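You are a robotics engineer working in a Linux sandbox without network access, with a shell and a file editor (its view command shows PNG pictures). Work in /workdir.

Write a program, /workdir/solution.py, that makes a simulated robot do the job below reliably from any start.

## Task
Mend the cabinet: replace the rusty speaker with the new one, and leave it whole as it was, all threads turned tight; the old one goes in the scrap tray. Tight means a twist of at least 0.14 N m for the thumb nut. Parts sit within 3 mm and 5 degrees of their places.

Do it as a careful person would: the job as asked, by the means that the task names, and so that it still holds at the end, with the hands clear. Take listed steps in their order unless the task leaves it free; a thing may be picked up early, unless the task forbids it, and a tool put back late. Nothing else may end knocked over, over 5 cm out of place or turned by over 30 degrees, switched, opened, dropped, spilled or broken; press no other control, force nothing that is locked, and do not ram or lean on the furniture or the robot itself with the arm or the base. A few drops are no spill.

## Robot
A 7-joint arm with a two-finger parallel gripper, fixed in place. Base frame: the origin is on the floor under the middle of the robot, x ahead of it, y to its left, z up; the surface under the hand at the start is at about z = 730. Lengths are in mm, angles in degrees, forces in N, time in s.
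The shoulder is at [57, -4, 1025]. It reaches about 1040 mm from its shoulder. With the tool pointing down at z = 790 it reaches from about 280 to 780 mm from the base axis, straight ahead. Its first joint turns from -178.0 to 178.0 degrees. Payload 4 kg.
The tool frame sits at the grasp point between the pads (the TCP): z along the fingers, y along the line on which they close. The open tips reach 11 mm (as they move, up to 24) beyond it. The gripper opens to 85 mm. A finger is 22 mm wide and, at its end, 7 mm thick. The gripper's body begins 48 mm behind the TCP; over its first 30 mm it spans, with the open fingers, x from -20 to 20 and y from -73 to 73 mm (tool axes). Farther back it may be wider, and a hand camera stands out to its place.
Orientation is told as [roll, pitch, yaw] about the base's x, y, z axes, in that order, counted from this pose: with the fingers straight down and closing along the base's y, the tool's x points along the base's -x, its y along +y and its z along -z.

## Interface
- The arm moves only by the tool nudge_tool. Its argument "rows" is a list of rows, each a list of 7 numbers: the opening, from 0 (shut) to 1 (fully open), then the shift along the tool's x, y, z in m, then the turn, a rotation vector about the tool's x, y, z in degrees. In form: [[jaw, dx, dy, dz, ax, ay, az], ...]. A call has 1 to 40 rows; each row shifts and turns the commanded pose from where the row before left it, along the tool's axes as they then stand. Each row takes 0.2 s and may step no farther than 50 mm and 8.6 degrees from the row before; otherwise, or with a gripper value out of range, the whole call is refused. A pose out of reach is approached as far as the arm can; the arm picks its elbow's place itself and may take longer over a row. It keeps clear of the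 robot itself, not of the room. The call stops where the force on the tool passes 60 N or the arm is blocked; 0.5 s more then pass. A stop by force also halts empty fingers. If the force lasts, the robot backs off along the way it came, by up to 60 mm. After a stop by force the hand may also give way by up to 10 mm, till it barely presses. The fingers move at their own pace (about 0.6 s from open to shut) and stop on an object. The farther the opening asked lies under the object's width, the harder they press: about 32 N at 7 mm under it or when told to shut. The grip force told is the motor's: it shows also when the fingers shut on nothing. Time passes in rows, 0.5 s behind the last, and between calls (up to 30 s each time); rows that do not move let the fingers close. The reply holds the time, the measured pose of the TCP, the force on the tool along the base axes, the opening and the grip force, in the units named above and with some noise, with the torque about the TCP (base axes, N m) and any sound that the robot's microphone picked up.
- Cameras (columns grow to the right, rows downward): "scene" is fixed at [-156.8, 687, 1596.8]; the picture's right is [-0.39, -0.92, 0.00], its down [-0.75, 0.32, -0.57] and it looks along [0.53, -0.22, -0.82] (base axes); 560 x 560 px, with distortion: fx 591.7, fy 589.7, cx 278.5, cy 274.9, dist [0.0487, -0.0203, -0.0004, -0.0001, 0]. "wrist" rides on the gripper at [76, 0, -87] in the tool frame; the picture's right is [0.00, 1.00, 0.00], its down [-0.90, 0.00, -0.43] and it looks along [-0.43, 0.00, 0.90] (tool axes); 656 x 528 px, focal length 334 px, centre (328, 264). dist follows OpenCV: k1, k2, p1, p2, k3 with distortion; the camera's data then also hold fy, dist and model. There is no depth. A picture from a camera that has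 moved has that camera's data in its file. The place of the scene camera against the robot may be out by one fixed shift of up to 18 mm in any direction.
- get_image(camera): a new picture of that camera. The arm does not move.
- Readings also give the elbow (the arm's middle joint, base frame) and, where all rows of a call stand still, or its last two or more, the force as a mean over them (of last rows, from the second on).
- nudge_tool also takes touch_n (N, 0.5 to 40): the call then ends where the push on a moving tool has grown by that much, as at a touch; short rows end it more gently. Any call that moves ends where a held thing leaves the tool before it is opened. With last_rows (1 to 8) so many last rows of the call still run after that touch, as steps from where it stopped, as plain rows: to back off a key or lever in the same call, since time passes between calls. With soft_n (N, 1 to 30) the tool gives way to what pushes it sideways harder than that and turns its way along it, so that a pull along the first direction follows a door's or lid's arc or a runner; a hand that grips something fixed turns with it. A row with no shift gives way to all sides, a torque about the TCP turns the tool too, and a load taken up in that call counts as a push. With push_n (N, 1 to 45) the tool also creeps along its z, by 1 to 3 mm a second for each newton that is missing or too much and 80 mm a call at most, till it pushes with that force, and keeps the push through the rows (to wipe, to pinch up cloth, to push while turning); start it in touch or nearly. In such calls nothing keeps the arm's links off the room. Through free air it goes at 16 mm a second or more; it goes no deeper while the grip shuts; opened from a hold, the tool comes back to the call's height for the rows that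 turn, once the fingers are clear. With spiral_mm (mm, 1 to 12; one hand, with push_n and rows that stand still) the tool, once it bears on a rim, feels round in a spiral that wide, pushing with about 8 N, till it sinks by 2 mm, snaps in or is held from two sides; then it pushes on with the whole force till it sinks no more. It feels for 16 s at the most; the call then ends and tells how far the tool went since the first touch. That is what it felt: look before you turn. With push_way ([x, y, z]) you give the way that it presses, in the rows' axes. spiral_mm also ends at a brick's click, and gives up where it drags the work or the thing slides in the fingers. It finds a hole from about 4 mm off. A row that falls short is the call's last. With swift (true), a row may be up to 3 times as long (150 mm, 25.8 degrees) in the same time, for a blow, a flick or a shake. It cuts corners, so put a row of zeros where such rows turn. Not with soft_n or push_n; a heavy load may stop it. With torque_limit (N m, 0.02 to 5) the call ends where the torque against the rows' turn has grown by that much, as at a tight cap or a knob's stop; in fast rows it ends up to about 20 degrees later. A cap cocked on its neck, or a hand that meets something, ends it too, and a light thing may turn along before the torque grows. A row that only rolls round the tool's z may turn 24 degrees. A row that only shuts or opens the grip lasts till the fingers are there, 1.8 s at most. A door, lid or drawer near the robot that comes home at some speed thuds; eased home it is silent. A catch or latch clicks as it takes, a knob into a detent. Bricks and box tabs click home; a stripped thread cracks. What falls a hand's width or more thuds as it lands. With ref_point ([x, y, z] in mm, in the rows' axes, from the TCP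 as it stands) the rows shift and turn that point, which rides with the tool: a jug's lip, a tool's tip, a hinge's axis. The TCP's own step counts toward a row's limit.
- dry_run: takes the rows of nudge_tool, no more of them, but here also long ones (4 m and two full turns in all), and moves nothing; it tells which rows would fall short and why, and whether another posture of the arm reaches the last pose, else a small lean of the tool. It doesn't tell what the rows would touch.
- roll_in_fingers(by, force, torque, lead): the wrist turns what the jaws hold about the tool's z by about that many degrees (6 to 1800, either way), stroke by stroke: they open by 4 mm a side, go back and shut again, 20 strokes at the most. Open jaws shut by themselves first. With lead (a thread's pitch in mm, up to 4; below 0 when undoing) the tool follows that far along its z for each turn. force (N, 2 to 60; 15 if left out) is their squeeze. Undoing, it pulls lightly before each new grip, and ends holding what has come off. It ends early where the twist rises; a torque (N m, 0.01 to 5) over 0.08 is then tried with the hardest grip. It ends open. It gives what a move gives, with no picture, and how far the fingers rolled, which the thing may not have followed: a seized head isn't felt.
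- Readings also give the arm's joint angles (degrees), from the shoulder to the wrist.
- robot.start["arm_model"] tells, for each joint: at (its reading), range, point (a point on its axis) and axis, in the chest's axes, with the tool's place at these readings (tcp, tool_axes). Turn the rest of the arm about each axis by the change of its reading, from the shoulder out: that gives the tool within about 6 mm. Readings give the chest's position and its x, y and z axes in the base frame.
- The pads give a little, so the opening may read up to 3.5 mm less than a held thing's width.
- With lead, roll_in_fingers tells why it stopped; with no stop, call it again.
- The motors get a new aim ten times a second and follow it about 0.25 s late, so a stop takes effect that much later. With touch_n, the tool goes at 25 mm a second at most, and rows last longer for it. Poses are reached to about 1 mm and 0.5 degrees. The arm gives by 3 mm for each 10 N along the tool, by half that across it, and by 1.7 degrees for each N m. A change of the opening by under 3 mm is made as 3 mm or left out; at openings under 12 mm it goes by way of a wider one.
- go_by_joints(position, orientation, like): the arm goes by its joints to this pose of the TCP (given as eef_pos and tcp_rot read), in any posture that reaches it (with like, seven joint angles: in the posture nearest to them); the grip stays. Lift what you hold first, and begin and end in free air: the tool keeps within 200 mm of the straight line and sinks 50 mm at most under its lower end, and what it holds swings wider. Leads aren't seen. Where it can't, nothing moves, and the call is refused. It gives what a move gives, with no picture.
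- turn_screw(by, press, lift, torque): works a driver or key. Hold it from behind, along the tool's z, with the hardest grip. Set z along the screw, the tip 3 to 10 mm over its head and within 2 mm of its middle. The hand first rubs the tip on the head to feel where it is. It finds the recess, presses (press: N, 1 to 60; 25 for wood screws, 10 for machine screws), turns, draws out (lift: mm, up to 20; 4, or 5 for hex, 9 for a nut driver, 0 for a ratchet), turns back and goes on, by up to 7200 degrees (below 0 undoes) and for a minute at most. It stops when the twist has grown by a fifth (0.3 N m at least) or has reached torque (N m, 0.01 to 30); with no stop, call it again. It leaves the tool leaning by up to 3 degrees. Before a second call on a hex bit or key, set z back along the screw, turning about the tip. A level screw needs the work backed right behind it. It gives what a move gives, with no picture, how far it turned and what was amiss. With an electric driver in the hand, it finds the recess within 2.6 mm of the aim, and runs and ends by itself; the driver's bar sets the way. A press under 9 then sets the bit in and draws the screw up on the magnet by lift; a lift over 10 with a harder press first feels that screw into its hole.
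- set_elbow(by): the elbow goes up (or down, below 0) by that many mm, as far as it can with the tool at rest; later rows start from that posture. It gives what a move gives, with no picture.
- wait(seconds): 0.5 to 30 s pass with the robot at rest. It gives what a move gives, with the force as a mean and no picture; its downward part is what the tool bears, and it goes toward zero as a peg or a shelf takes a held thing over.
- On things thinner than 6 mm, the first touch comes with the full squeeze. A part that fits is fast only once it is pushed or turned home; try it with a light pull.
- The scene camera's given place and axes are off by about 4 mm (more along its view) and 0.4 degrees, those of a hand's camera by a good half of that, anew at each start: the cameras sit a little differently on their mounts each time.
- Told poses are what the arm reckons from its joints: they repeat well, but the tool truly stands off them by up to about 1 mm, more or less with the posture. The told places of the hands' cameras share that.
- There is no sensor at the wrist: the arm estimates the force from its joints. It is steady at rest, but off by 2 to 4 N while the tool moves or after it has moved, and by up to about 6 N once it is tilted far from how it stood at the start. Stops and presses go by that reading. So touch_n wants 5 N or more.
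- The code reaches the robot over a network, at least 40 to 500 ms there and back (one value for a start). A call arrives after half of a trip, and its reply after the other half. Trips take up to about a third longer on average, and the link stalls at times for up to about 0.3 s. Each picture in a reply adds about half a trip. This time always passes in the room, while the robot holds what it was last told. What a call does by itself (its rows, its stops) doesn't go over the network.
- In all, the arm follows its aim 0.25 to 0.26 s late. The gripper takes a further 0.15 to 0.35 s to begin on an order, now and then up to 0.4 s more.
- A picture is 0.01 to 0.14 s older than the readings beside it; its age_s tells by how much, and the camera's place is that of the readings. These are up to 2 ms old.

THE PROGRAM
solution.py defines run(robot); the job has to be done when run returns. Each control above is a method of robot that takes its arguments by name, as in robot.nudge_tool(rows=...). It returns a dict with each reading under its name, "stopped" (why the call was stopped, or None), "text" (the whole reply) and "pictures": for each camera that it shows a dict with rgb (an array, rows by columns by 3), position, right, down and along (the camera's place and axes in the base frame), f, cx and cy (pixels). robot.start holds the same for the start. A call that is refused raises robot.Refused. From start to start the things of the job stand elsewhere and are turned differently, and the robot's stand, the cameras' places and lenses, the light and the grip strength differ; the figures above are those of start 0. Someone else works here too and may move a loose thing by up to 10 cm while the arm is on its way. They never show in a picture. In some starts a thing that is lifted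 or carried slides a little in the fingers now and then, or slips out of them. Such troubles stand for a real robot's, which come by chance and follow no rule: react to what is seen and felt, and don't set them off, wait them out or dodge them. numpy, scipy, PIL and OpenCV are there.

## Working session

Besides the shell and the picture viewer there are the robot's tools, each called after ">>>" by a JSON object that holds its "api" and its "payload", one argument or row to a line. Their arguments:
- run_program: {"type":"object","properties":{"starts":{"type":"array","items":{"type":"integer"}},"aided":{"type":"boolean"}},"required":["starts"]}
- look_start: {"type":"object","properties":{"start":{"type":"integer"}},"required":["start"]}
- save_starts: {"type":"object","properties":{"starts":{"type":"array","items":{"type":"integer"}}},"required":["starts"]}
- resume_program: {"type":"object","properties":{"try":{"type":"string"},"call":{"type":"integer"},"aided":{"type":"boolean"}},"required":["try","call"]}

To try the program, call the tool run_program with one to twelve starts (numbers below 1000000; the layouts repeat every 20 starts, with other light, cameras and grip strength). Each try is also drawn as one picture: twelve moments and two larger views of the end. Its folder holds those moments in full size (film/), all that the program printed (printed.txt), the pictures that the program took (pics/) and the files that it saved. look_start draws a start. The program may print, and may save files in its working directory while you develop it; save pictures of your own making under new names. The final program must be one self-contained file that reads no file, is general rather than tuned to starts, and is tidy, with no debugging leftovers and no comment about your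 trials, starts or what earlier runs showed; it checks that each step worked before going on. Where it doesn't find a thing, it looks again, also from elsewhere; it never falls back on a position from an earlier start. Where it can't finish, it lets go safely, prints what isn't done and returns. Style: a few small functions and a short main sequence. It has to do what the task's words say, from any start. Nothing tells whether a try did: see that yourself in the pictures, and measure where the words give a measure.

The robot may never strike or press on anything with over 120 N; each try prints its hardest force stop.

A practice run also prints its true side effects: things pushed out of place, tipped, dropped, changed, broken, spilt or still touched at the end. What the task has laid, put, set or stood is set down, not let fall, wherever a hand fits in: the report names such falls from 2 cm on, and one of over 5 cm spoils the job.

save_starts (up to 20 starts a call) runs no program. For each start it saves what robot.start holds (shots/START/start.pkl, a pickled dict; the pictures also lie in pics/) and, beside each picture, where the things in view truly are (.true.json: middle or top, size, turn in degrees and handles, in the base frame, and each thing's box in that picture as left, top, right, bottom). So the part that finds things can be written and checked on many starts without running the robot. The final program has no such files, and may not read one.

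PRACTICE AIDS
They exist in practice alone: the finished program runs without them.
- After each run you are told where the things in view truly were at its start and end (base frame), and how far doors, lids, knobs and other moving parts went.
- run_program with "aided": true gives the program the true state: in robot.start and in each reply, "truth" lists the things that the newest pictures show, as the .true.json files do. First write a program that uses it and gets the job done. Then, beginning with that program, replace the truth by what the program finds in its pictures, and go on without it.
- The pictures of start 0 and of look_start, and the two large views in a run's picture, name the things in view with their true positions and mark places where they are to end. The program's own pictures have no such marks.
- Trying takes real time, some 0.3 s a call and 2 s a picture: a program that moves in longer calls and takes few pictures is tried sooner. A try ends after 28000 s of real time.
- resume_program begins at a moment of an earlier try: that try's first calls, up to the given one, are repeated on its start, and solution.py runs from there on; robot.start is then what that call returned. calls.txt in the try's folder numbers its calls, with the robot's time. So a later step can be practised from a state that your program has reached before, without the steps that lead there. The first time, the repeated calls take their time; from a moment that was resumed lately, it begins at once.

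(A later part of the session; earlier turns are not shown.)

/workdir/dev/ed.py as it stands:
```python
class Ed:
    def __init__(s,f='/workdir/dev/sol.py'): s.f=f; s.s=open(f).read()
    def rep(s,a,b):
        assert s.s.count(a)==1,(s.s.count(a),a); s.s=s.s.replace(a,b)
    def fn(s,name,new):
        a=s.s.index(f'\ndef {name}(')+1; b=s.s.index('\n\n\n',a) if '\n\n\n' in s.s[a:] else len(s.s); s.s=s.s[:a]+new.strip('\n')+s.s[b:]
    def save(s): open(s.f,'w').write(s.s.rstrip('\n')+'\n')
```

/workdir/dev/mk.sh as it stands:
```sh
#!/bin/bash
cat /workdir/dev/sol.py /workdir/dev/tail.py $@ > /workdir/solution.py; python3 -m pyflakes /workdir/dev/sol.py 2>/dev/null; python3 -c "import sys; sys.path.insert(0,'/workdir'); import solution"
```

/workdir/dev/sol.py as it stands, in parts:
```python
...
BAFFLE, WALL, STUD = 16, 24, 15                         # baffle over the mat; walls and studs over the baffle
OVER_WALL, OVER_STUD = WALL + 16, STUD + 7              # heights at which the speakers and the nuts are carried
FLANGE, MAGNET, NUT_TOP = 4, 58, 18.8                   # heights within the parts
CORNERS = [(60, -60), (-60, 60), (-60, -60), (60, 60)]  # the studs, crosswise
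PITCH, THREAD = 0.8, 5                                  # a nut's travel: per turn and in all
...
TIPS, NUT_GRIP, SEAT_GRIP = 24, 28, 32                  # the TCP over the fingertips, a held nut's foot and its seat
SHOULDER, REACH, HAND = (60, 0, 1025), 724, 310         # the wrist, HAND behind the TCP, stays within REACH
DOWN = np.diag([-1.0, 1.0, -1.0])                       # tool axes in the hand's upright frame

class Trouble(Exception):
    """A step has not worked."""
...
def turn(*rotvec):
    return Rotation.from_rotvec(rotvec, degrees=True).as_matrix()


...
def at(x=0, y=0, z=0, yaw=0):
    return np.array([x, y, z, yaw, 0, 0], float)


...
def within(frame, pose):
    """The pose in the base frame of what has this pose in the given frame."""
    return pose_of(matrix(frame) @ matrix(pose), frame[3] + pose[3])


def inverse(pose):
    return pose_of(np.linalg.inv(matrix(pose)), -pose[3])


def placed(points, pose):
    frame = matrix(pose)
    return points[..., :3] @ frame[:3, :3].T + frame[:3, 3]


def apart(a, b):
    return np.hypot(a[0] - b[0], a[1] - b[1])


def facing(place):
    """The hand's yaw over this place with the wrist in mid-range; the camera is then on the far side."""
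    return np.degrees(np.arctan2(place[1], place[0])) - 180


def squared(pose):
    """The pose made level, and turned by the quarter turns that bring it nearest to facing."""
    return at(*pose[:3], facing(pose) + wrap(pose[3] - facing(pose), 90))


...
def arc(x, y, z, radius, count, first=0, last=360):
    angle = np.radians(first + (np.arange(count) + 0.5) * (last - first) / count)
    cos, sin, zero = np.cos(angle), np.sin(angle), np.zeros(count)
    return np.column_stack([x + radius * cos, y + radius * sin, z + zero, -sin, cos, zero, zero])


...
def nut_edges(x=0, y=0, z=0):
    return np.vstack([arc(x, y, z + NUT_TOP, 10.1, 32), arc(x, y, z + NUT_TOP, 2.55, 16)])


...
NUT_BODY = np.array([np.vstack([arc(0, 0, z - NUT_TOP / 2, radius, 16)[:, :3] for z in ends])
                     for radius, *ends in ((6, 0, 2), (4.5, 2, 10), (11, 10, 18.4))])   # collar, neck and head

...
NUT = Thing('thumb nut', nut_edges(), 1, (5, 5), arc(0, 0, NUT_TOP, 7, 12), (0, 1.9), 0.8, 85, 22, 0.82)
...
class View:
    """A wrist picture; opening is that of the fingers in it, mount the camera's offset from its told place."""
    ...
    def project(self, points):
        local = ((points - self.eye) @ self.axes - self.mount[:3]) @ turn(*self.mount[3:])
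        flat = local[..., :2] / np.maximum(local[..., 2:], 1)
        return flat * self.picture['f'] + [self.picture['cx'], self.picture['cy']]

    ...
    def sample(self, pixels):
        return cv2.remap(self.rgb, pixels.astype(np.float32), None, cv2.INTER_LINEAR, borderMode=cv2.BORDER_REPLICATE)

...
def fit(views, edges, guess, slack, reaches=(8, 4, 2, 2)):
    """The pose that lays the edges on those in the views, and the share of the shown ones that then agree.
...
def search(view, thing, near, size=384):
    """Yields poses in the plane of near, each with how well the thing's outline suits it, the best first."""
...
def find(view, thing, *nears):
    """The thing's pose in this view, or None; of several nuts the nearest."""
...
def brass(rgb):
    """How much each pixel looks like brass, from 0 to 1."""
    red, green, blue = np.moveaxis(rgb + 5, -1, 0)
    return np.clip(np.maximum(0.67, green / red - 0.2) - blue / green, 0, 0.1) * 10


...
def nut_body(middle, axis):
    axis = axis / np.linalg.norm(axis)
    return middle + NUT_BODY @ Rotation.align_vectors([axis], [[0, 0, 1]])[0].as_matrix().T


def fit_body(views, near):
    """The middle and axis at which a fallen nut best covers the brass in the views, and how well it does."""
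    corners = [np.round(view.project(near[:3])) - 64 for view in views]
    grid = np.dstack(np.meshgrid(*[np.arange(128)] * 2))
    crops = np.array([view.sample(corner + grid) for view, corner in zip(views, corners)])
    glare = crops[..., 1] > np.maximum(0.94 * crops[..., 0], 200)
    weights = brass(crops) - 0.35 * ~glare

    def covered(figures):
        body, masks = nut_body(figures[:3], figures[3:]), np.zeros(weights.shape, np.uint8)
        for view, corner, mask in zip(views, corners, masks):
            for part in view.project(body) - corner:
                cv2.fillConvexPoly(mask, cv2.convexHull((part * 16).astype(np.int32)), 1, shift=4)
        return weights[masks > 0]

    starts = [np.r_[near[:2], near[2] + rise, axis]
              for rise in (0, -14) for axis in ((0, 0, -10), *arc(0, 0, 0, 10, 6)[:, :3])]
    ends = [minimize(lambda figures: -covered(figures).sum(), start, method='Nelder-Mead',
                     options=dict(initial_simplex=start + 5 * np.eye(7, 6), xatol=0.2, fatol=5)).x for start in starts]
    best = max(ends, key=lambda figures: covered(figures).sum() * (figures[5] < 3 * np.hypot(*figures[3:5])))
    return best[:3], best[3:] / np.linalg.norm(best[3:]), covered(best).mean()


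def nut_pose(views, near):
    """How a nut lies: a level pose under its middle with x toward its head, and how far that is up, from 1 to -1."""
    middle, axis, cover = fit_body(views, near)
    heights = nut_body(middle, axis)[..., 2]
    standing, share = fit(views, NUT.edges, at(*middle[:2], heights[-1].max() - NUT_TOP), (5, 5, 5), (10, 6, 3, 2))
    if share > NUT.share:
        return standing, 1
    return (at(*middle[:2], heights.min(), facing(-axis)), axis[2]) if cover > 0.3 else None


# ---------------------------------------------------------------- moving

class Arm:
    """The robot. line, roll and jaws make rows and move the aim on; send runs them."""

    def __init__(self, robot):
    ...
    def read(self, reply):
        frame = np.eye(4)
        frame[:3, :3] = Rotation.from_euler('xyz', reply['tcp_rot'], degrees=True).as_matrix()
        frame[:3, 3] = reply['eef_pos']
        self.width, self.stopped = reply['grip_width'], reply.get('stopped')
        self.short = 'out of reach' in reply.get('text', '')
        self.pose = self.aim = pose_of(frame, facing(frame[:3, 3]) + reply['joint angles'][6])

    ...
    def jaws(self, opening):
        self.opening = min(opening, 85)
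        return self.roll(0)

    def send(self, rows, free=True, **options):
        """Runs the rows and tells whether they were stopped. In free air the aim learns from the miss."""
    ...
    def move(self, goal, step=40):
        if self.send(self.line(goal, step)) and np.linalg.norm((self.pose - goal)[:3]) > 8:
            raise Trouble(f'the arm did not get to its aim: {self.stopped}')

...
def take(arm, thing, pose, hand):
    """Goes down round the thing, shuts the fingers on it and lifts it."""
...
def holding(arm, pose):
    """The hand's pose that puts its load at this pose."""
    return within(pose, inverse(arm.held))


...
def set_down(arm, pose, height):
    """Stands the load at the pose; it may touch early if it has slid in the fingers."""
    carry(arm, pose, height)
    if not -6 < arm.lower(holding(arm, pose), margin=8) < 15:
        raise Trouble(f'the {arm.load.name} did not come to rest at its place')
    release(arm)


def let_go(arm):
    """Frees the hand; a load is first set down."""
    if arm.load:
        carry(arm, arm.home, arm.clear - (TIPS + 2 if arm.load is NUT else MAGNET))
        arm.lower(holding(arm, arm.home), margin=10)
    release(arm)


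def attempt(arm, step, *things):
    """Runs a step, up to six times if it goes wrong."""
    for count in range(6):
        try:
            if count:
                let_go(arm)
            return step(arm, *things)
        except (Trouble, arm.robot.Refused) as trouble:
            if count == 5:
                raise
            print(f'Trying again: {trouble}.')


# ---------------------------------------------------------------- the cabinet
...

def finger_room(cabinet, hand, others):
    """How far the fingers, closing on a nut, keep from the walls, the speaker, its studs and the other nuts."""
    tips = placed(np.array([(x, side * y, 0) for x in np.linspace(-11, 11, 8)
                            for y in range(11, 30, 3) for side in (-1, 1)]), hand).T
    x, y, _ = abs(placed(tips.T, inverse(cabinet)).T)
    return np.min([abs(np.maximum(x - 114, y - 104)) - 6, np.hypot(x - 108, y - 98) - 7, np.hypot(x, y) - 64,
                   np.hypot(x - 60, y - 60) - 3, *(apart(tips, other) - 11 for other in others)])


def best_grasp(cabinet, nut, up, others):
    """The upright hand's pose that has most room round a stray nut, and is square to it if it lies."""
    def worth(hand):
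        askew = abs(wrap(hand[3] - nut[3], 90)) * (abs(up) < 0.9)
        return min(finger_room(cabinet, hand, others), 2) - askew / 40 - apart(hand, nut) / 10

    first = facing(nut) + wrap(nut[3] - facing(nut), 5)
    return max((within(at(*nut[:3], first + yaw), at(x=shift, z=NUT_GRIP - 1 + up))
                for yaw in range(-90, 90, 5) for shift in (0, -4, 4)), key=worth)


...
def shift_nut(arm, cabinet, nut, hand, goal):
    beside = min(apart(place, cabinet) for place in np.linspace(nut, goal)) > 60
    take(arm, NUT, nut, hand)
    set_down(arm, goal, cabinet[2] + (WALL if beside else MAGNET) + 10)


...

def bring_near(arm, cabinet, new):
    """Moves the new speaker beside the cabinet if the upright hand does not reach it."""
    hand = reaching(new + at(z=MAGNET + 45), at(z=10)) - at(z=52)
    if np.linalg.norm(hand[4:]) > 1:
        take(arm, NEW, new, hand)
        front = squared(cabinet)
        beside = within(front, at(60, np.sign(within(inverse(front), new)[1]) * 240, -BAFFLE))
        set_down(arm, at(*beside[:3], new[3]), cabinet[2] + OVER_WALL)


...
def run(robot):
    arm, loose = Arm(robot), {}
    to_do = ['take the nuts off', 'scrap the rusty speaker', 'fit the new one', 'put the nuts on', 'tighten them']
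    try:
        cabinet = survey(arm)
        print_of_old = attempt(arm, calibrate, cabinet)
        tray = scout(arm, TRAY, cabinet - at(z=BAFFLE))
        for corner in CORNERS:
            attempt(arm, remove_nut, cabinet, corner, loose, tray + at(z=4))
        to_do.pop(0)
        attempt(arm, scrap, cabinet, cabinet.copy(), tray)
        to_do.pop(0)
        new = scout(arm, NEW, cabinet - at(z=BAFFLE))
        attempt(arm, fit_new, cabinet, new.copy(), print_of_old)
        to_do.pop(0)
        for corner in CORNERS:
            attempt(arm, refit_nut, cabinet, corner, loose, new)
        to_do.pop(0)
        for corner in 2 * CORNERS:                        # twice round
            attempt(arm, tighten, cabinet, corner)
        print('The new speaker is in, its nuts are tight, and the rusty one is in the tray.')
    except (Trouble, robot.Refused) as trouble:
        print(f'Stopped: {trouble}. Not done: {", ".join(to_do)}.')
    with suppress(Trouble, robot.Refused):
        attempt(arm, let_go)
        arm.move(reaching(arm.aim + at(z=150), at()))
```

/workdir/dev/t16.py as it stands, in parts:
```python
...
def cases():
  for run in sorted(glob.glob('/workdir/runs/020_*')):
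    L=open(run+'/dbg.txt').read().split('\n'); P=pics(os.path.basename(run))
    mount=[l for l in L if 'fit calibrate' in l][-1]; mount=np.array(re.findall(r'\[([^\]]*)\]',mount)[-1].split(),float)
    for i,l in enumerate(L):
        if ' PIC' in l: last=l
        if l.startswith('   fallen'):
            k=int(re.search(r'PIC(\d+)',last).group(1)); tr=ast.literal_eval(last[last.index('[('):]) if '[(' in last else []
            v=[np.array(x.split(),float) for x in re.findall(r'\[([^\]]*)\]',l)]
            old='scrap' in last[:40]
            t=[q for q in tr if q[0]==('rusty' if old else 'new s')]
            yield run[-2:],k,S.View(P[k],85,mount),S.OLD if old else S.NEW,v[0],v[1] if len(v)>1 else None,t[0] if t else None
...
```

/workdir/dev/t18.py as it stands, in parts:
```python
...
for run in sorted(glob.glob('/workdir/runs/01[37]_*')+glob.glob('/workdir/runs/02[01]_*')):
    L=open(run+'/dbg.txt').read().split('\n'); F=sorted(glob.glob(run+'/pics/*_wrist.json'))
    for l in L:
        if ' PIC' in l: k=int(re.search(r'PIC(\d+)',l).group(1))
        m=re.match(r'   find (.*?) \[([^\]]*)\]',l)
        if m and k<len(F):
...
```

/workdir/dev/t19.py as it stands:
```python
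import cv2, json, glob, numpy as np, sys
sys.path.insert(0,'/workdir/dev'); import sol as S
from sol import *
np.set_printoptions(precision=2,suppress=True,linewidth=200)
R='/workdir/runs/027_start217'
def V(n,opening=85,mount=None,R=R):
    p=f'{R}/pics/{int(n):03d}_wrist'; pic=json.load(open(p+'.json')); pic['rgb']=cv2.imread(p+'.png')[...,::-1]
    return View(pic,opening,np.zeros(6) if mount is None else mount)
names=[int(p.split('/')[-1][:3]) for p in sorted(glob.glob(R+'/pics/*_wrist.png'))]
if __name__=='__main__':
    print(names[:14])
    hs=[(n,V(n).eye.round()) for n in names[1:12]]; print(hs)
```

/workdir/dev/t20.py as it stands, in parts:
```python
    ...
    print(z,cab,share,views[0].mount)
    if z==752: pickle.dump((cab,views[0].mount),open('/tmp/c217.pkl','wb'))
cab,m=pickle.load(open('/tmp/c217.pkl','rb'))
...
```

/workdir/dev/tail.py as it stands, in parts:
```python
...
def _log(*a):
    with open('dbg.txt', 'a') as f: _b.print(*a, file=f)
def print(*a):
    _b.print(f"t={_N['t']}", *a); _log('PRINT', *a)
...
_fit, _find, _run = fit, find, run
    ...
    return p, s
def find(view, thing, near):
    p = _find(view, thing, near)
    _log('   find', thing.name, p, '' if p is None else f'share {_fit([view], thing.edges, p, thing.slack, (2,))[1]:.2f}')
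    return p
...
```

```bash
cd /workdir/dev; nproc; cat > t21.py <<'EOF'
from t19 import *
import pickle, re, ast, os
def load(F,mount):
    pic=json.load(open(F)); pic['rgb']=cv2.imread(F[:-4]+'png')[...,::-1].copy(); return View(pic,85,mount)
def cases():
    out=[]
    for run in sorted(glob.glob('/workdir/runs/0*')):
        if not os.path.exists(run+'/dbg.txt'): continue
        L=open(run+'/dbg.txt').read().split('\n'); F=sorted(glob.glob(run+'/pics/*_wrist.json'))
        m=[l for l in L if 'fit calibrate' in l]
        if not m: continue
        mount=np.array(re.findall(r'\[([^\]]*)\]',m[-1])[-1].split(),float); ks=[]
        for l in L:
            if ' PIC' in l: ks.append(int(re.search(r'PIC(\d+)',l).group(1))); last=l
            if l.startswith('   glint ['): near=np.array(re.findall(r'\[([^\]]*)\]',l)[0].split(),float); ks=[]
            if l.startswith('   body') and len(ks)==4 and '[(' in last:
                tr=[t for t in ast.literal_eval(last[last.index('[('):]) if t[0]=='thumb']
                t=min(tr,key=lambda t:apart(t[1],near))
                out.append((run[-11:],[F[k] for k in ks],mount,near,t[1],t[3]))
    cab,m=pickle.load(open('/tmp/c217.pkl','rb'))
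    for ns,near,c in [((558,562,565,568),at(373,501,762),(375,503,765.5)),((613+3,619,622,625),at(373,501,762),(375,503,765.5)),((673,676,679,683),at(373,501,762),(375,503,765.5)),((715,718,721,725),at(230,736,762),(231,736,745))]:
        out.append(('217',[f'{R}/pics/{n}_wrist.json' for n in ns],m,near,c,0))
    return out
def feat(case):
    name,Fs,mount,near,c,tilt=case
    views=[load(F,mount) for F in Fs]
    corners = [np.round(view.project(near[:3])) - 64 for view in views]
    grid = np.dstack(np.meshgrid(*[np.arange(128)] * 2))
    crops = np.array([view.sample(corner + grid) for view, corner in zip(views, corners)])
    glare = crops[..., 1] > np.maximum(0.94 * crops[..., 0], 200)
    weights = brass(crops) - 0.35 * ~glare
    def covered(figures):
        body, masks = nut_body(figures[:3], figures[3:]), np.zeros(weights.shape, np.uint8)
        for view, corner, mask in zip(views, corners, masks):
            for part in view.project(body) - corner:
                cv2.fillConvexPoly(mask, cv2.convexHull((part * 16).astype(np.int32)), 1, shift=4)
        return weights[masks > 0]
    middle,axis,cover=fit_body(views,near)
    heights=nut_body(middle,axis)[...,2]
    st,share=fit(views,NUT.edges,at(*middle[:2],heights[-1].max()-NUT_TOP),(5,5,5),(10,6,3,2))
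    a=covered(np.r_[middle,axis]).sum(); b=covered(np.r_[st[:3]+[0,0,NUT_TOP/2],0,0,1]).sum()
    start=np.r_[st[:3]+[0,0,NUT_TOP/2]]
    r=minimize(lambda f:-covered(np.r_[f,0,0,1]).sum(),start,method='Nelder-Mead',options=dict(initial_simplex=start+3*np.eye(4,3),xatol=.2,fatol=5))
    return name,tilt,round(axis[2],2),round(share,2),round(b/a,2),round(-r.fun/a,2),round(cover,2),np.round(st[:3]+[0,0,9.4]-c,1),np.round(middle-c,1)
if __name__=='__main__':
    from multiprocessing import Pool
    C=cases(); print(len(C))
    with Pool(4) as p: Fe=p.map(feat,C)
    pickle.dump((C,Fe),open('/tmp/nutcases.pkl','wb'))
    for lo,hi in ((0,12),(12,160),(160,181)):
        G=[f for f in Fe if lo<=f[1]<hi]; print('tilt',lo,hi,len(G))
        for k,n in ((2,'axis z'),(3,'share'),(4,'ratio at standing'),(5,'ratio optimised')):
            v=sorted(float(f[k]) for f in G); print('  ',n,v[:5],v[len(v)//2],v[-5:])
EOF
OMP_NUM_THREADS=1 timeout 570 python3 t21.py
```

```text
2
212
tilt 0 12 106
   axis z [-1.0, -1.0, -1.0, -1.0, -1.0] -1.0 [0.94, 0.94, 0.95, 0.95, 0.95]
   share [0.26, 0.62, 0.66, 0.67, 0.68] 0.9 [0.98, 0.98, 0.98, 0.99, 0.99]
   ratio at standing [0.97, 0.97, 0.98, 0.98, 0.98] 1.0 [1.01, 1.01, 1.01, 1.01, 1.53]
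   ratio optimised [0.98, 0.99, 0.99, 0.99, 0.99] 1.0 [1.01, 1.01, 1.01, 1.02, 1.43]
tilt 12 160 76
   axis z [-0.08, -0.08, -0.07, -0.06, -0.06] 0.04 [0.48, 0.49, 0.53, 0.6, 0.84]
   share [0.26, 0.26, 0.29, 0.3, 0.31] 0.36 [0.45, 0.45, 0.46, 0.46, 0.49]
   ratio at standing [0.53, 0.54, 0.55, 0.56, 0.57] 0.78 [0.87, 0.88, 0.88, 0.88, 0.88]
   ratio optimised [0.81, 0.82, 0.82, 0.82, 0.82] 0.86 [0.92, 0.92, 0.92, 0.93, 0.99]
tilt 160 181 30
   axis z [-1.0, -1.0, -1.0, -1.0, -1.0] -1.0 [-0.99, -0.99, -0.99, -0.98, -0.98]
   share [0.44, 0.53, 0.56, 0.58, 0.59] 0.66 [0.7, 0.7, 0.71, 0.73, 0.74]
   ratio at standing [0.94, 0.95, 0.96, 0.97, 0.98] 0.99 [0.99, 0.99, 1.0, 1.0, 1.0]
   ratio optimised [0.96, 0.97, 0.98, 0.98, 0.98] 0.99 [1.0, 1.0, 1.0, 1.0, 1.0]
```

```bash
cd /workdir/dev; cat > t22.py <<'EOF'
from t21 import *
C,Fe=pickle.load(open('/tmp/nutcases.pkl','rb'))
def contrast(views,p,z):
    out=[]
    for v in views:
        inner=v.sample(v.project(placed(arc(0,0,z,1,8),p))[None])[0].mean(0)
        outer=v.sample(v.project(placed(arc(0,0,z,4.2,16),p))[None])[0]
        out.append(np.median(np.linalg.norm(outer-inner,axis=1)))
    return np.round(out)
rows=[]
for (name,Fs,m,near,c,tilt),f in zip(C,Fe):
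    if 12<=tilt<160: continue
    views=[load(F,m) for F in Fs]; st=at(*(f[7]+c-[0,0,9.4]))
    rim,s=fit(views,arc(0,0,NUT_TOP,10.1,32),st,(3,3,3),(3,2))
    _,up=fit(views,arc(0,0,NUT_TOP,2.55,16),rim,(.5,.5,1),(3,2))
    _,dn=fit(views,arc(0,0,NUT_TOP+10.4,2.55,16),rim,(.5,.5,1),(3,2))
    rows.append((tilt,name,f[2],f[3],round(up,2),round(dn,2),contrast(views,st,NUT_TOP),contrast(views,st,NUT_TOP+10.4),f[7]))
pickle.dump(rows,open('/tmp/rows.pkl','wb'))
for r in rows:
    if r[0]>=160 or r[3]<0.83: print(*r)
EOF
OMP_NUM_THREADS=1 timeout 570 python3 t22.py
```

```text
180 016_start19 -1.0 0.74 0.53 1.0 [102. 294. 168. 271.] [219. 292. 283. 319.] [ 1.3  1.2 -9. ]
180 016_start19 -1.0 0.67 0.61 1.0 [145. 295. 203. 216.] [267. 289. 288. 305.] [ 1.3  0.1 -9.2]
180 016_start19 -1.0 0.67 0.62 0.98 [125. 281. 230. 196.] [264. 276. 325. 326.] [ 1.3  0.4 -9.2]
180 016_start19 -1.0 0.64 0.56 0.95 [ 98. 311. 157. 239.] [226. 308. 250. 289.] [ 1.4  1.  -8.9]
180 016_start19 -1.0 0.65 0.61 1.0 [123. 274. 192. 210.] [262. 262. 292. 322.] [ 1.1  0.5 -9.6]
180 016_start19 -1.0 0.67 0.67 1.0 [125. 308. 165. 220.] [263. 308. 312. 333.] [ 1.8  0.5 -9.4]
7 /016_start2 -0.98 0.69 0.89 0.38 [194.  95. 133. 288.] [ 15. 106.  21.  28.] [ 0.8 -1.5 -0.2]
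7 /016_start2 -1.0 0.75 0.92 0.33 [177.  96. 119. 296.] [ 16. 110.  15.  21.] [ 0.9 -1.5 -0.4]
7 /016_start2 0.89 0.68 0.88 0.36 [184.  96. 154. 296.] [ 18. 106.  26.  33.] [ 0.9 -1.6 -0.4]
7 /016_start2 -0.98 0.68 0.92 0.38 [179. 109. 150. 275.] [ 19. 129.  30.  27.] [ 0.9 -1.5 -0.2]
7 /016_start2 0.94 0.73 0.92 0.36 [190. 106. 143. 291.] [ 18. 123.  26.  38.] [ 0.8 -1.6 -0.6]
7 /016_start2 -0.99 0.67 0.81 0.36 [192.  84. 145. 280.] [14. 95. 17. 28.] [ 0.5 -0.7 -0.1]
7 /016_start2 -0.99 0.72 0.91 0.38 [186.  98. 138. 310.] [ 17. 116.  32.  31.] [ 0.4 -0.6 -0.1]
7 /016_start2 -0.97 0.78 0.91 0.38 [174.  87. 155. 311.] [21. 97. 30. 29.] [ 1.2 -0.8 -0.3]
7 /016_start2 0.93 0.74 0.94 0.36 [205.  87. 151. 300.] [17. 98. 21. 25.] [ 1.1 -0.9 -0.3]
7 /016_start2 -0.99 0.76 0.89 0.34 [206.  97. 158. 285.] [ 18. 114.  25.  35.] [ 1.  -1.  -0.3]
6 /016_start2 0.93 0.76 0.95 0.33 [175.  97. 154. 300.] [ 18. 119.  22.  32.] [ 0.8 -1.   0.3]
6 /016_start2 -0.99 0.72 0.95 0.39 [189. 109. 135. 316.] [ 16. 129.  23.  37.] [ 0.7 -1.   0.2]
6 /016_start2 -1.0 0.73 0.92 0.39 [180.  99. 155. 308.] [ 12. 118.  30.  37.] [ 0.7 -1.   0.1]
6 /016_start2 -0.97 0.76 0.92 0.39 [173.  89. 156. 276.] [ 16. 103.  25.  30.] [ 0.6 -1.   0.2]
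6 /016_start2 0.94 0.74 0.92 0.42 [196. 111. 152. 309.] [ 16. 128.  25.  35.] [ 0.5 -1.   0.1]
6 /016_start2 -0.99 0.73 0.91 0.36 [180.  85. 138. 300.] [19. 96. 21. 27.] [ 0.4 -1.2  0.2]
6 /016_start2 -0.95 0.72 0.94 0.44 [189.  82. 154. 277.] [17. 93. 27. 31.] [ 0.5 -0.9 -0.1]
6 /016_start2 0.95 0.72 0.97 0.41 [203.  86. 161. 297.] [15. 95. 23. 33.] [ 0.2 -1.2 -0.2]
6 /016_start2 -0.98 0.74 0.95 0.42 [185.  84. 157. 307.] [17. 87. 26. 29.] [ 0.3 -1.  -0.3]
6 /016_start2 0.95 0.66 0.88 0.39 [183.  84. 156. 264.] [15. 96. 21. 26.] [ 1.3 -1.3 -0.6]
6 /016_start2 -0.99 0.72 0.92 0.42 [171.  98. 161. 315.] [ 17. 117.  27.  40.] [ 1.2 -1.2 -0.3]
6 /016_start2 -0.99 0.76 0.94 0.38 [166.  91. 130. 291.] [ 15. 109.  28.  25.] [ 1.1 -1.1 -0.6]
6 /016_start2 -0.99 0.71 0.89 0.38 [173.  94. 170. 293.] [ 14. 115.  26.  28.] [ 1.2 -1.3 -0.4]
6 /016_start2 -0.99 0.77 0.89 0.39 [171.  99. 171. 309.] [ 17. 121.  25.  33.] [ 1.  -1.1 -0.6]
6 /016_start2 -0.99 0.76 0.94 0.34 [184.  96. 164. 305.] [ 16. 115.  26.  30.] [ 1.  -1.2 -0.6]
6 /016_start2 0.95 0.71 0.88 0.42 [184.  92. 163. 295.] [ 17. 110.  30.  36.] [ 0.9 -1.1  0.5]
6 /016_start2 -0.99 0.76 0.94 0.33 [180.  93. 142. 304.] [ 14. 112.  12.  28.] [ 0.8 -1.2  0.5]
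6 /016_start2 -0.99 0.78 0.94 0.41 [184.  94. 153. 296.] [ 18. 113.  27.  33.] [ 0.9 -1.2  0.2]
6 /016_start2 -1.0 0.76 0.89 0.42 [176.  93. 155. 297.] [ 15. 115.  25.  32.] [ 0.7 -1.2  0.1]
180 /016_start3 -1.0 0.68 0.55 0.98 [ 84. 289. 107. 212.] [204. 288. 216. 280.] [ 1.9 -0.3 -8.2]
180 /016_start3 -1.0 0.68 0.53 0.95 [157. 270. 123. 215.] [301. 259. 246. 321.] [ 1.1 -0.6 -8.7]
0 /016_start8 -1.0 0.78 0.84 0.39 [296. 324. 324. 326.] [ 20. 318.  26.  18.] [-0.6 -0.9  0.2]
180 /021_start3 -1.0 0.73 0.64 0.98 [ 97. 298. 114. 214.] [179. 298. 236. 297.] [ 2.  -0.  -8.4]
180 /021_start3 -1.0 0.71 0.66 1.0 [161. 282. 143. 234.] [292. 271. 255. 337.] [ 2.  -0.2 -8.7]
0 /021_start3 -0.19 0.26 0.2 0.23 [ 9. 14.  9. 12.] [ 9. 14. 13.  7.] [ 59.3  77.4 -16.3]
180 /021_start3 -1.0 0.67 0.5 1.0 [128. 312. 168. 202.] [259. 312. 281. 322.] [ 1.2  0.3 -8.8]
180 021_start34 -1.0 0.65 0.59 1.0 [ 63. 205. 109. 180.] [133. 202. 192. 211.] [-0.2 -0.  -8.1]
180 021_start34 -1.0 0.7 0.55 1.0 [110. 188. 125. 170.] [189. 183. 199. 215.] [-0.6  0.2 -8.7]
169 021_start34 -0.98 0.44 0.34 0.92 [ 47. 119.  25.  70.] [ 91. 148. 136. 103.] [-0.3 -0.2 -9. ]
180 021_start34 -1.0 0.68 0.55 0.97 [110. 200. 129. 165.] [191. 202. 212. 206.] [-0.3  0.1 -8.5]
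180 021_start35 -1.0 0.64 0.52 0.98 [ 60. 310. 195. 182.] [156. 308. 252. 270.] [-1.  -0.7 -8.4]
180 021_start35 -1.0 0.7 0.56 0.95 [169. 265. 171. 238.] [261. 255. 294. 325.] [-0.8 -0.4 -8.8]
180 021_start35 -1.0 0.64 0.52 0.94 [159. 292. 168. 259.] [268. 283. 261. 352.] [-0.9 -0.5 -8.7]
180 021_start35 -1.0 0.66 0.53 0.92 [ 76. 309. 122. 188.] [156. 308. 219. 292.] [-0.4 -0.6 -8.3]
180 021_start35 -1.0 0.7 0.58 0.92 [142. 265. 181. 245.] [267. 262. 287. 324.] [-0.8 -0.2 -9.1]
0 021_start35 -1.0 0.82 0.83 0.33 [283. 322. 305. 346.] [ 28. 320.  23.  17.] [-0.5 -0.9 -0.1]
168 021_start37 -0.98 0.53 0.3 0.92 [ 33. 176.  78.  63.] [140. 147. 176. 102.] [ 1.   0.7 -8.4]
180 021_start37 -1.0 0.65 0.69 0.89 [137. 285. 124. 219.] [269. 274. 275. 329.] [ 0.6  0.7 -8.4]
180 021_start39 -0.99 0.56 0.5 0.97 [104. 298. 177. 217.] [152. 295. 259. 311.] [ 0.5  0.9 -7.6]
180 021_start39 -1.0 0.62 0.53 0.84 [120. 297. 216. 209.] [245. 288. 322. 330.] [-0.4  0.2 -8.2]
0 021_start39 -0.99 0.82 0.86 0.39 [177. 314. 275. 289.] [ 21. 313.  15.  22.] [0.3 0.7 0.9]
0 /021_start8 -1.0 0.77 0.92 0.34 [197.  43. 304. 317.] [26. 83. 44. 23.] [-0.2 -1.5 -0.3]
0 /021_start8 -1.0 0.81 0.83 0.25 [291. 302. 325. 326.] [ 22. 289.  24.  20.] [-0.5 -0.8  0.1]
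180 /021_start8 -0.99 0.61 0.64 0.92 [108. 317. 187. 187.] [189. 314. 268. 259.] [ 0.1 -0.9 -8.3]
180 /021_start8 -1.0 0.61 0.66 0.91 [113. 279. 165. 140.] [256. 282. 312. 313.] [-0.1 -0.8 -8.7]
180 /021_start8 -0.99 0.59 0.64 0.94 [113. 311. 207. 188.] [178. 309. 262. 251.] [-0.6 -1.1 -8.2]
180 /021_start8 -0.99 0.65 0.56 0.91 [113. 320. 181. 172.] [158. 319. 241. 286.] [-0.6 -0.8 -7.8]
180 /021_start8 -1.0 0.58 0.62 0.88 [113. 317. 202. 184.] [206. 316. 239. 248.] [-0.9 -0.9 -8.3]
180 /021_start8 -1.0 0.66 0.69 0.89 [154. 295. 197. 160.] [262. 297. 288. 305.] [-0.9 -1.7 -9.1]
0 217 -1.0 0.79 0.92 0.42 [227. 160. 186. 314.] [ 28. 150.  19.  20.] [0.1 0.2 0.1]
0 217 -1.0 0.62 0.62 0.33 [196. 331. 256. 254.] [ 31. 333.  14.  29.] [ 0.4 -0.2  0.4]
```

```bash
cd /workdir/dev; cat > /tmp/e4.py <<'EOF'
import sys; sys.path.insert(0,'/workdir/dev')
from ed import *
e=Ed()
e.fn('nut_pose','''
def nut_pose(views, near):
    """How a nut lies: a level pose under its middle with x toward its head, and how far that is up, from 1 to -1.

    An upright nut has the mouth of its bore level with its head; one that stands on its head has it higher.
    """
    middle, axis, cover = fit_body(views, near)
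    heights = nut_body(middle, axis)[..., 2]
    standing, _ = fit(views, NUT.edges, at(*middle[:2], heights[-1].max() - NUT_TOP), (5, 5, 5), (10, 6, 3, 2))
    level, higher = (fit(views, arc(0, 0, NUT_TOP + rise, BORE, 16), standing, (0.5, 0.5, 1), (3, 2))[1]
                     for rise in (0, NECK))
    if abs(axis[2]) > 0.8 and level > max(higher, 0.5):
        return standing, 1
    return (at(*middle[:2], heights.min(), facing(-axis)), axis[2]) if cover > 0.3 else None
''')
e.rep("""FLANGE, MAGNET, NUT_TOP = 4, 58, 18.8                   # heights within the parts
""","""FLANGE, MAGNET = 4, 58                                  # heights within a speaker
NECK, NUT_TOP, BORE = 10, 18.8, 2.55                    # heights within a nut, and the radius of its bore
""")
e.rep("arc(x, y, z + NUT_TOP, 2.55, 16)","arc(x, y, z + NUT_TOP, BORE, 16)")
e.rep("((6, 0, 2), (4.5, 2, 10), (11, 10, 18.4))])   # collar","((6, 0, 2), (4.5, 2, NECK), (11, NECK, 18.4))])   # collar")
e.fn('finger_room','''
def finger_room(cabinet, hand, others):
    """How far the fingers, closing on a nut, keep from the walls, the speaker, its studs and the other nuts."""
    tips = placed(np.array([(x, side * y, -TIPS) for x in np.linspace(-11, 11, 8)
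                            for y in range(11, 30, 3) for side in (-1, 1)]), hand)
    x, y, z = placed(tips, inverse(cabinet)).T
    x, y = abs(x), abs(y)
    return np.min([abs(np.maximum(x - 114, y - 104)) - 6, np.hypot(x - 108, y - 98) - 7, np.hypot(x, y) + z - 69,
                   np.maximum(np.hypot(x - 60, y - 60) - 3, z - STUD), *(apart(tips.T, other) - 11 for other in others)])
''')
e.rep("""    return max((within(at(*nut[:3], first + yaw), at(x=shift, z=NUT_GRIP - 1 + up))
""","""    return max((within(at(*nut[:3], first + yaw), at(x=shift, z=NUT_GRIP + (8 if up == 1 else up - 1)))
""")
e.rep('''    """The upright hand's pose that has most room round a stray nut, and is square to it if it lies."""''',
'''    """The upright hand's pose with most room round a stray nut: high on it if it stands, square to it if it lies."""''')
e.rep("""def bring_near(arm, cabinet, new):""",'''def beside(cabinet, new):
    """A place on the mat, well within reach, on the new speaker's side of the cabinet."""
    front = squared(cabinet)
    return at(*within(front, at(60, np.sign(within(inverse(front), new)[1]) * 240, -BAFFLE))[:3], new[3])


def bring_near(arm, cabinet, new):''')
e.rep("""        front = squared(cabinet)
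        beside = within(front, at(60, np.sign(within(inverse(front), new)[1]) * 240, -BAFFLE))
        set_down(arm, at(*beside[:3], new[3]), cabinet[2] + OVER_WALL)""","""        set_down(arm, beside(cabinet, new), cabinet[2] + OVER_WALL)""")
e.rep("attempt(arm, refit_nut, cabinet, corner, loose, new)","attempt(arm, refit_nut, cabinet, corner, loose, beside(cabinet, new))")
e.rep("""    beside = min(apart(place, cabinet) for place in np.linspace(nut, goal)) > 60
    take(arm, NUT, nut, hand)
    set_down(arm, goal, cabinet[2] + (WALL if beside else MAGNET) + 10)""","""    across = min(apart(place, cabinet) for place in np.linspace(nut, goal)) < 60
    take(arm, NUT, nut, hand)
    set_down(arm, goal, cabinet[2] + (MAGNET if across else WALL) + 10)""")
e.fn('attempt','''
def attempt(arm, step, *things):
    """Runs a step, and again if it goes wrong."""
    for count in range(TRIES):
        try:
            if count:
                let_go(arm)
            return step(arm, *things)
        except (Trouble, arm.robot.Refused) as trouble:
            if count == TRIES - 1:
                raise
            print(f'Trying again: {trouble}.')
''')
e.rep("""DOWN = np.diag(""","""TRIES = 10                                              # for each step
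DOWN = np.diag(""")
e.save()
EOF
python3 /tmp/e4.py; awk 'length>120{print FNR": "length}' sol.py; cat > t23.py <<'EOF'
from t21 import *
import collections
C,Fe=pickle.load(open('/tmp/nutcases.pkl','rb'))
def one(k):
    name,Fs,m,near,c,tilt=C[k]
    r=nut_pose([load(F,m) for F in Fs],near)
    return name,tilt,None if r is None else (round(float(r[1]),2),round(float(apart(r[0],c)),1))
if __name__=='__main__':
    from multiprocessing import Pool
    with Pool(2) as p: O=p.map(one,range(len(C)))
    n=collections.Counter()
    for name,tilt,r in O:
        ok=r is not None and abs(r[0]-np.cos(np.radians(tilt)))<0.15 and r[1]<3.5 and (r[0]==1)==(tilt<12)
        n[ok]+=1
        if not ok: print(name,tilt,r)
    print(n)
EOF
OMP_NUM_THREADS=1 timeout 570 python3 t23.py
```

```text
647: 121
016_start19 131 (0.84, 2.5)
/021_start3 0 None
Counter({True: 210, np.False_: 2})
```

```bash
cd /workdir/dev; cat > /tmp/e5.py <<'EOF'
import sys; sys.path.insert(0,'/workdir/dev')
from ed import *
e=Ed()
e.rep("""    return np.min([abs(np.maximum(x - 114, y - 104)) - 6, np.hypot(x - 108, y - 98) - 7, np.hypot(x, y) + z - 69,
                   np.maximum(np.hypot(x - 60, y - 60) - 3, z - STUD), *(apart(tips.T, other) - 11 for other in others)])
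""","""    return np.min([abs(np.maximum(x - 114, y - 104)) - 6, np.hypot(x - 108, y - 98) - 7,
                   np.hypot(x, y) + z - 69, np.maximum(np.hypot(x - 60, y - 60) - 3, z - STUD),
                   *(apart(tips.T, other) - 11 for other in others)])
""")
e.save()
t=Ed('/workdir/dev/tail.py')
t.rep("""def find(view, thing, near):
    p = _find(view, thing, near)""","""def find(view, thing, *near):
    p = _find(view, thing, *near)""")
t.save()
EOF
python3 /tmp/e5.py; awk 'length>120{print FNR": "length}' sol.py
cat > h8.py <<'EOF'


_carry, _H = carry, dict(n=0, rng=None)
def carry(arm, pose, height):
    caller = [f.name for f in _tb.extract_stack()]
    if _H['rng'] is None: _H['rng'] = np.random.default_rng(int(abs(arm.robot.start['eef_pos'][0] * 10)))
    rng = _H['rng']
    refit = 'thread_on' in caller
    if arm.load is NUT and 'retrieve' not in caller and 'let_go' not in caller and _H['n'] < 7 and rng.random() < (0.6 if refit else 0.4):
        _H['n'] += 1
        start = arm.aim + at(z=max(height - arm.held[2] - arm.aim[2], 0)); arm.move(start)
        goal = holding(arm, pose + at(z=height - pose[2]))
        share = min(rng.uniform(0.1, 1.5), 1)
        arm.move(start + share * (goal - start) + at(*rng.normal(0, 1.5, 2)))
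        tilt = rng.choice([0, 0, 0, 8, 20])
        if tilt: arm.move(arm.aim + np.r_[0, 0, 2, 0, tilt * turn(0, 0, arm.aim[3] + rng.choice([0, 180]))[:2, 1]])
        arm.load = None
        arm.send(arm.jaws(34))
        _log('DROP', refit, share, tilt)
        raise Trouble(f'drop {"refit" if refit else "remove"} {share:.1f} {tilt}')
    return _carry(arm, pose, height)
def print(*a):
    _b.print(_N['t'], *[str(x).replace('Trying again: ', '') for x in a], end=' '); _log('PRINT', *a)
EOF
./mk.sh h8.py; cd ..; python3 - <<'EOF'
import json, glob, numpy as np
L=[l.split() for l in open('runs/027_start213/calls.txt') if 'get_image' in l]
P=sorted(glob.glob('runs/027_start213/pics/*_wrist.json'))[1:]
print(' '.join(f"{p.split('/')[-1][:3]}:{json.load(open(p))['position'][2]:.0f}" for p in P))
EOF
```

```text
004:1158 008:1001 021:986 025:942 029:987 032:941 036:986 040:1145 045:916 098:927 104:916 152:927 157:917 203:926 208:916 251:927 255:1025 257:1026 262:1031 265:991 292:1025 295:980 298:1146 301:1001 306:1014 309:976 311:976 324:941 335:990 338:926 357:891 365:891 392:923 409:891 443:925 462:891 489:924 502:892 537:914 548:915 553:916 563:915 568:915 579:916 584:915 593:915 598:915 609:915 614:916 623:916 628:916 637:916 642:916 656:915
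```

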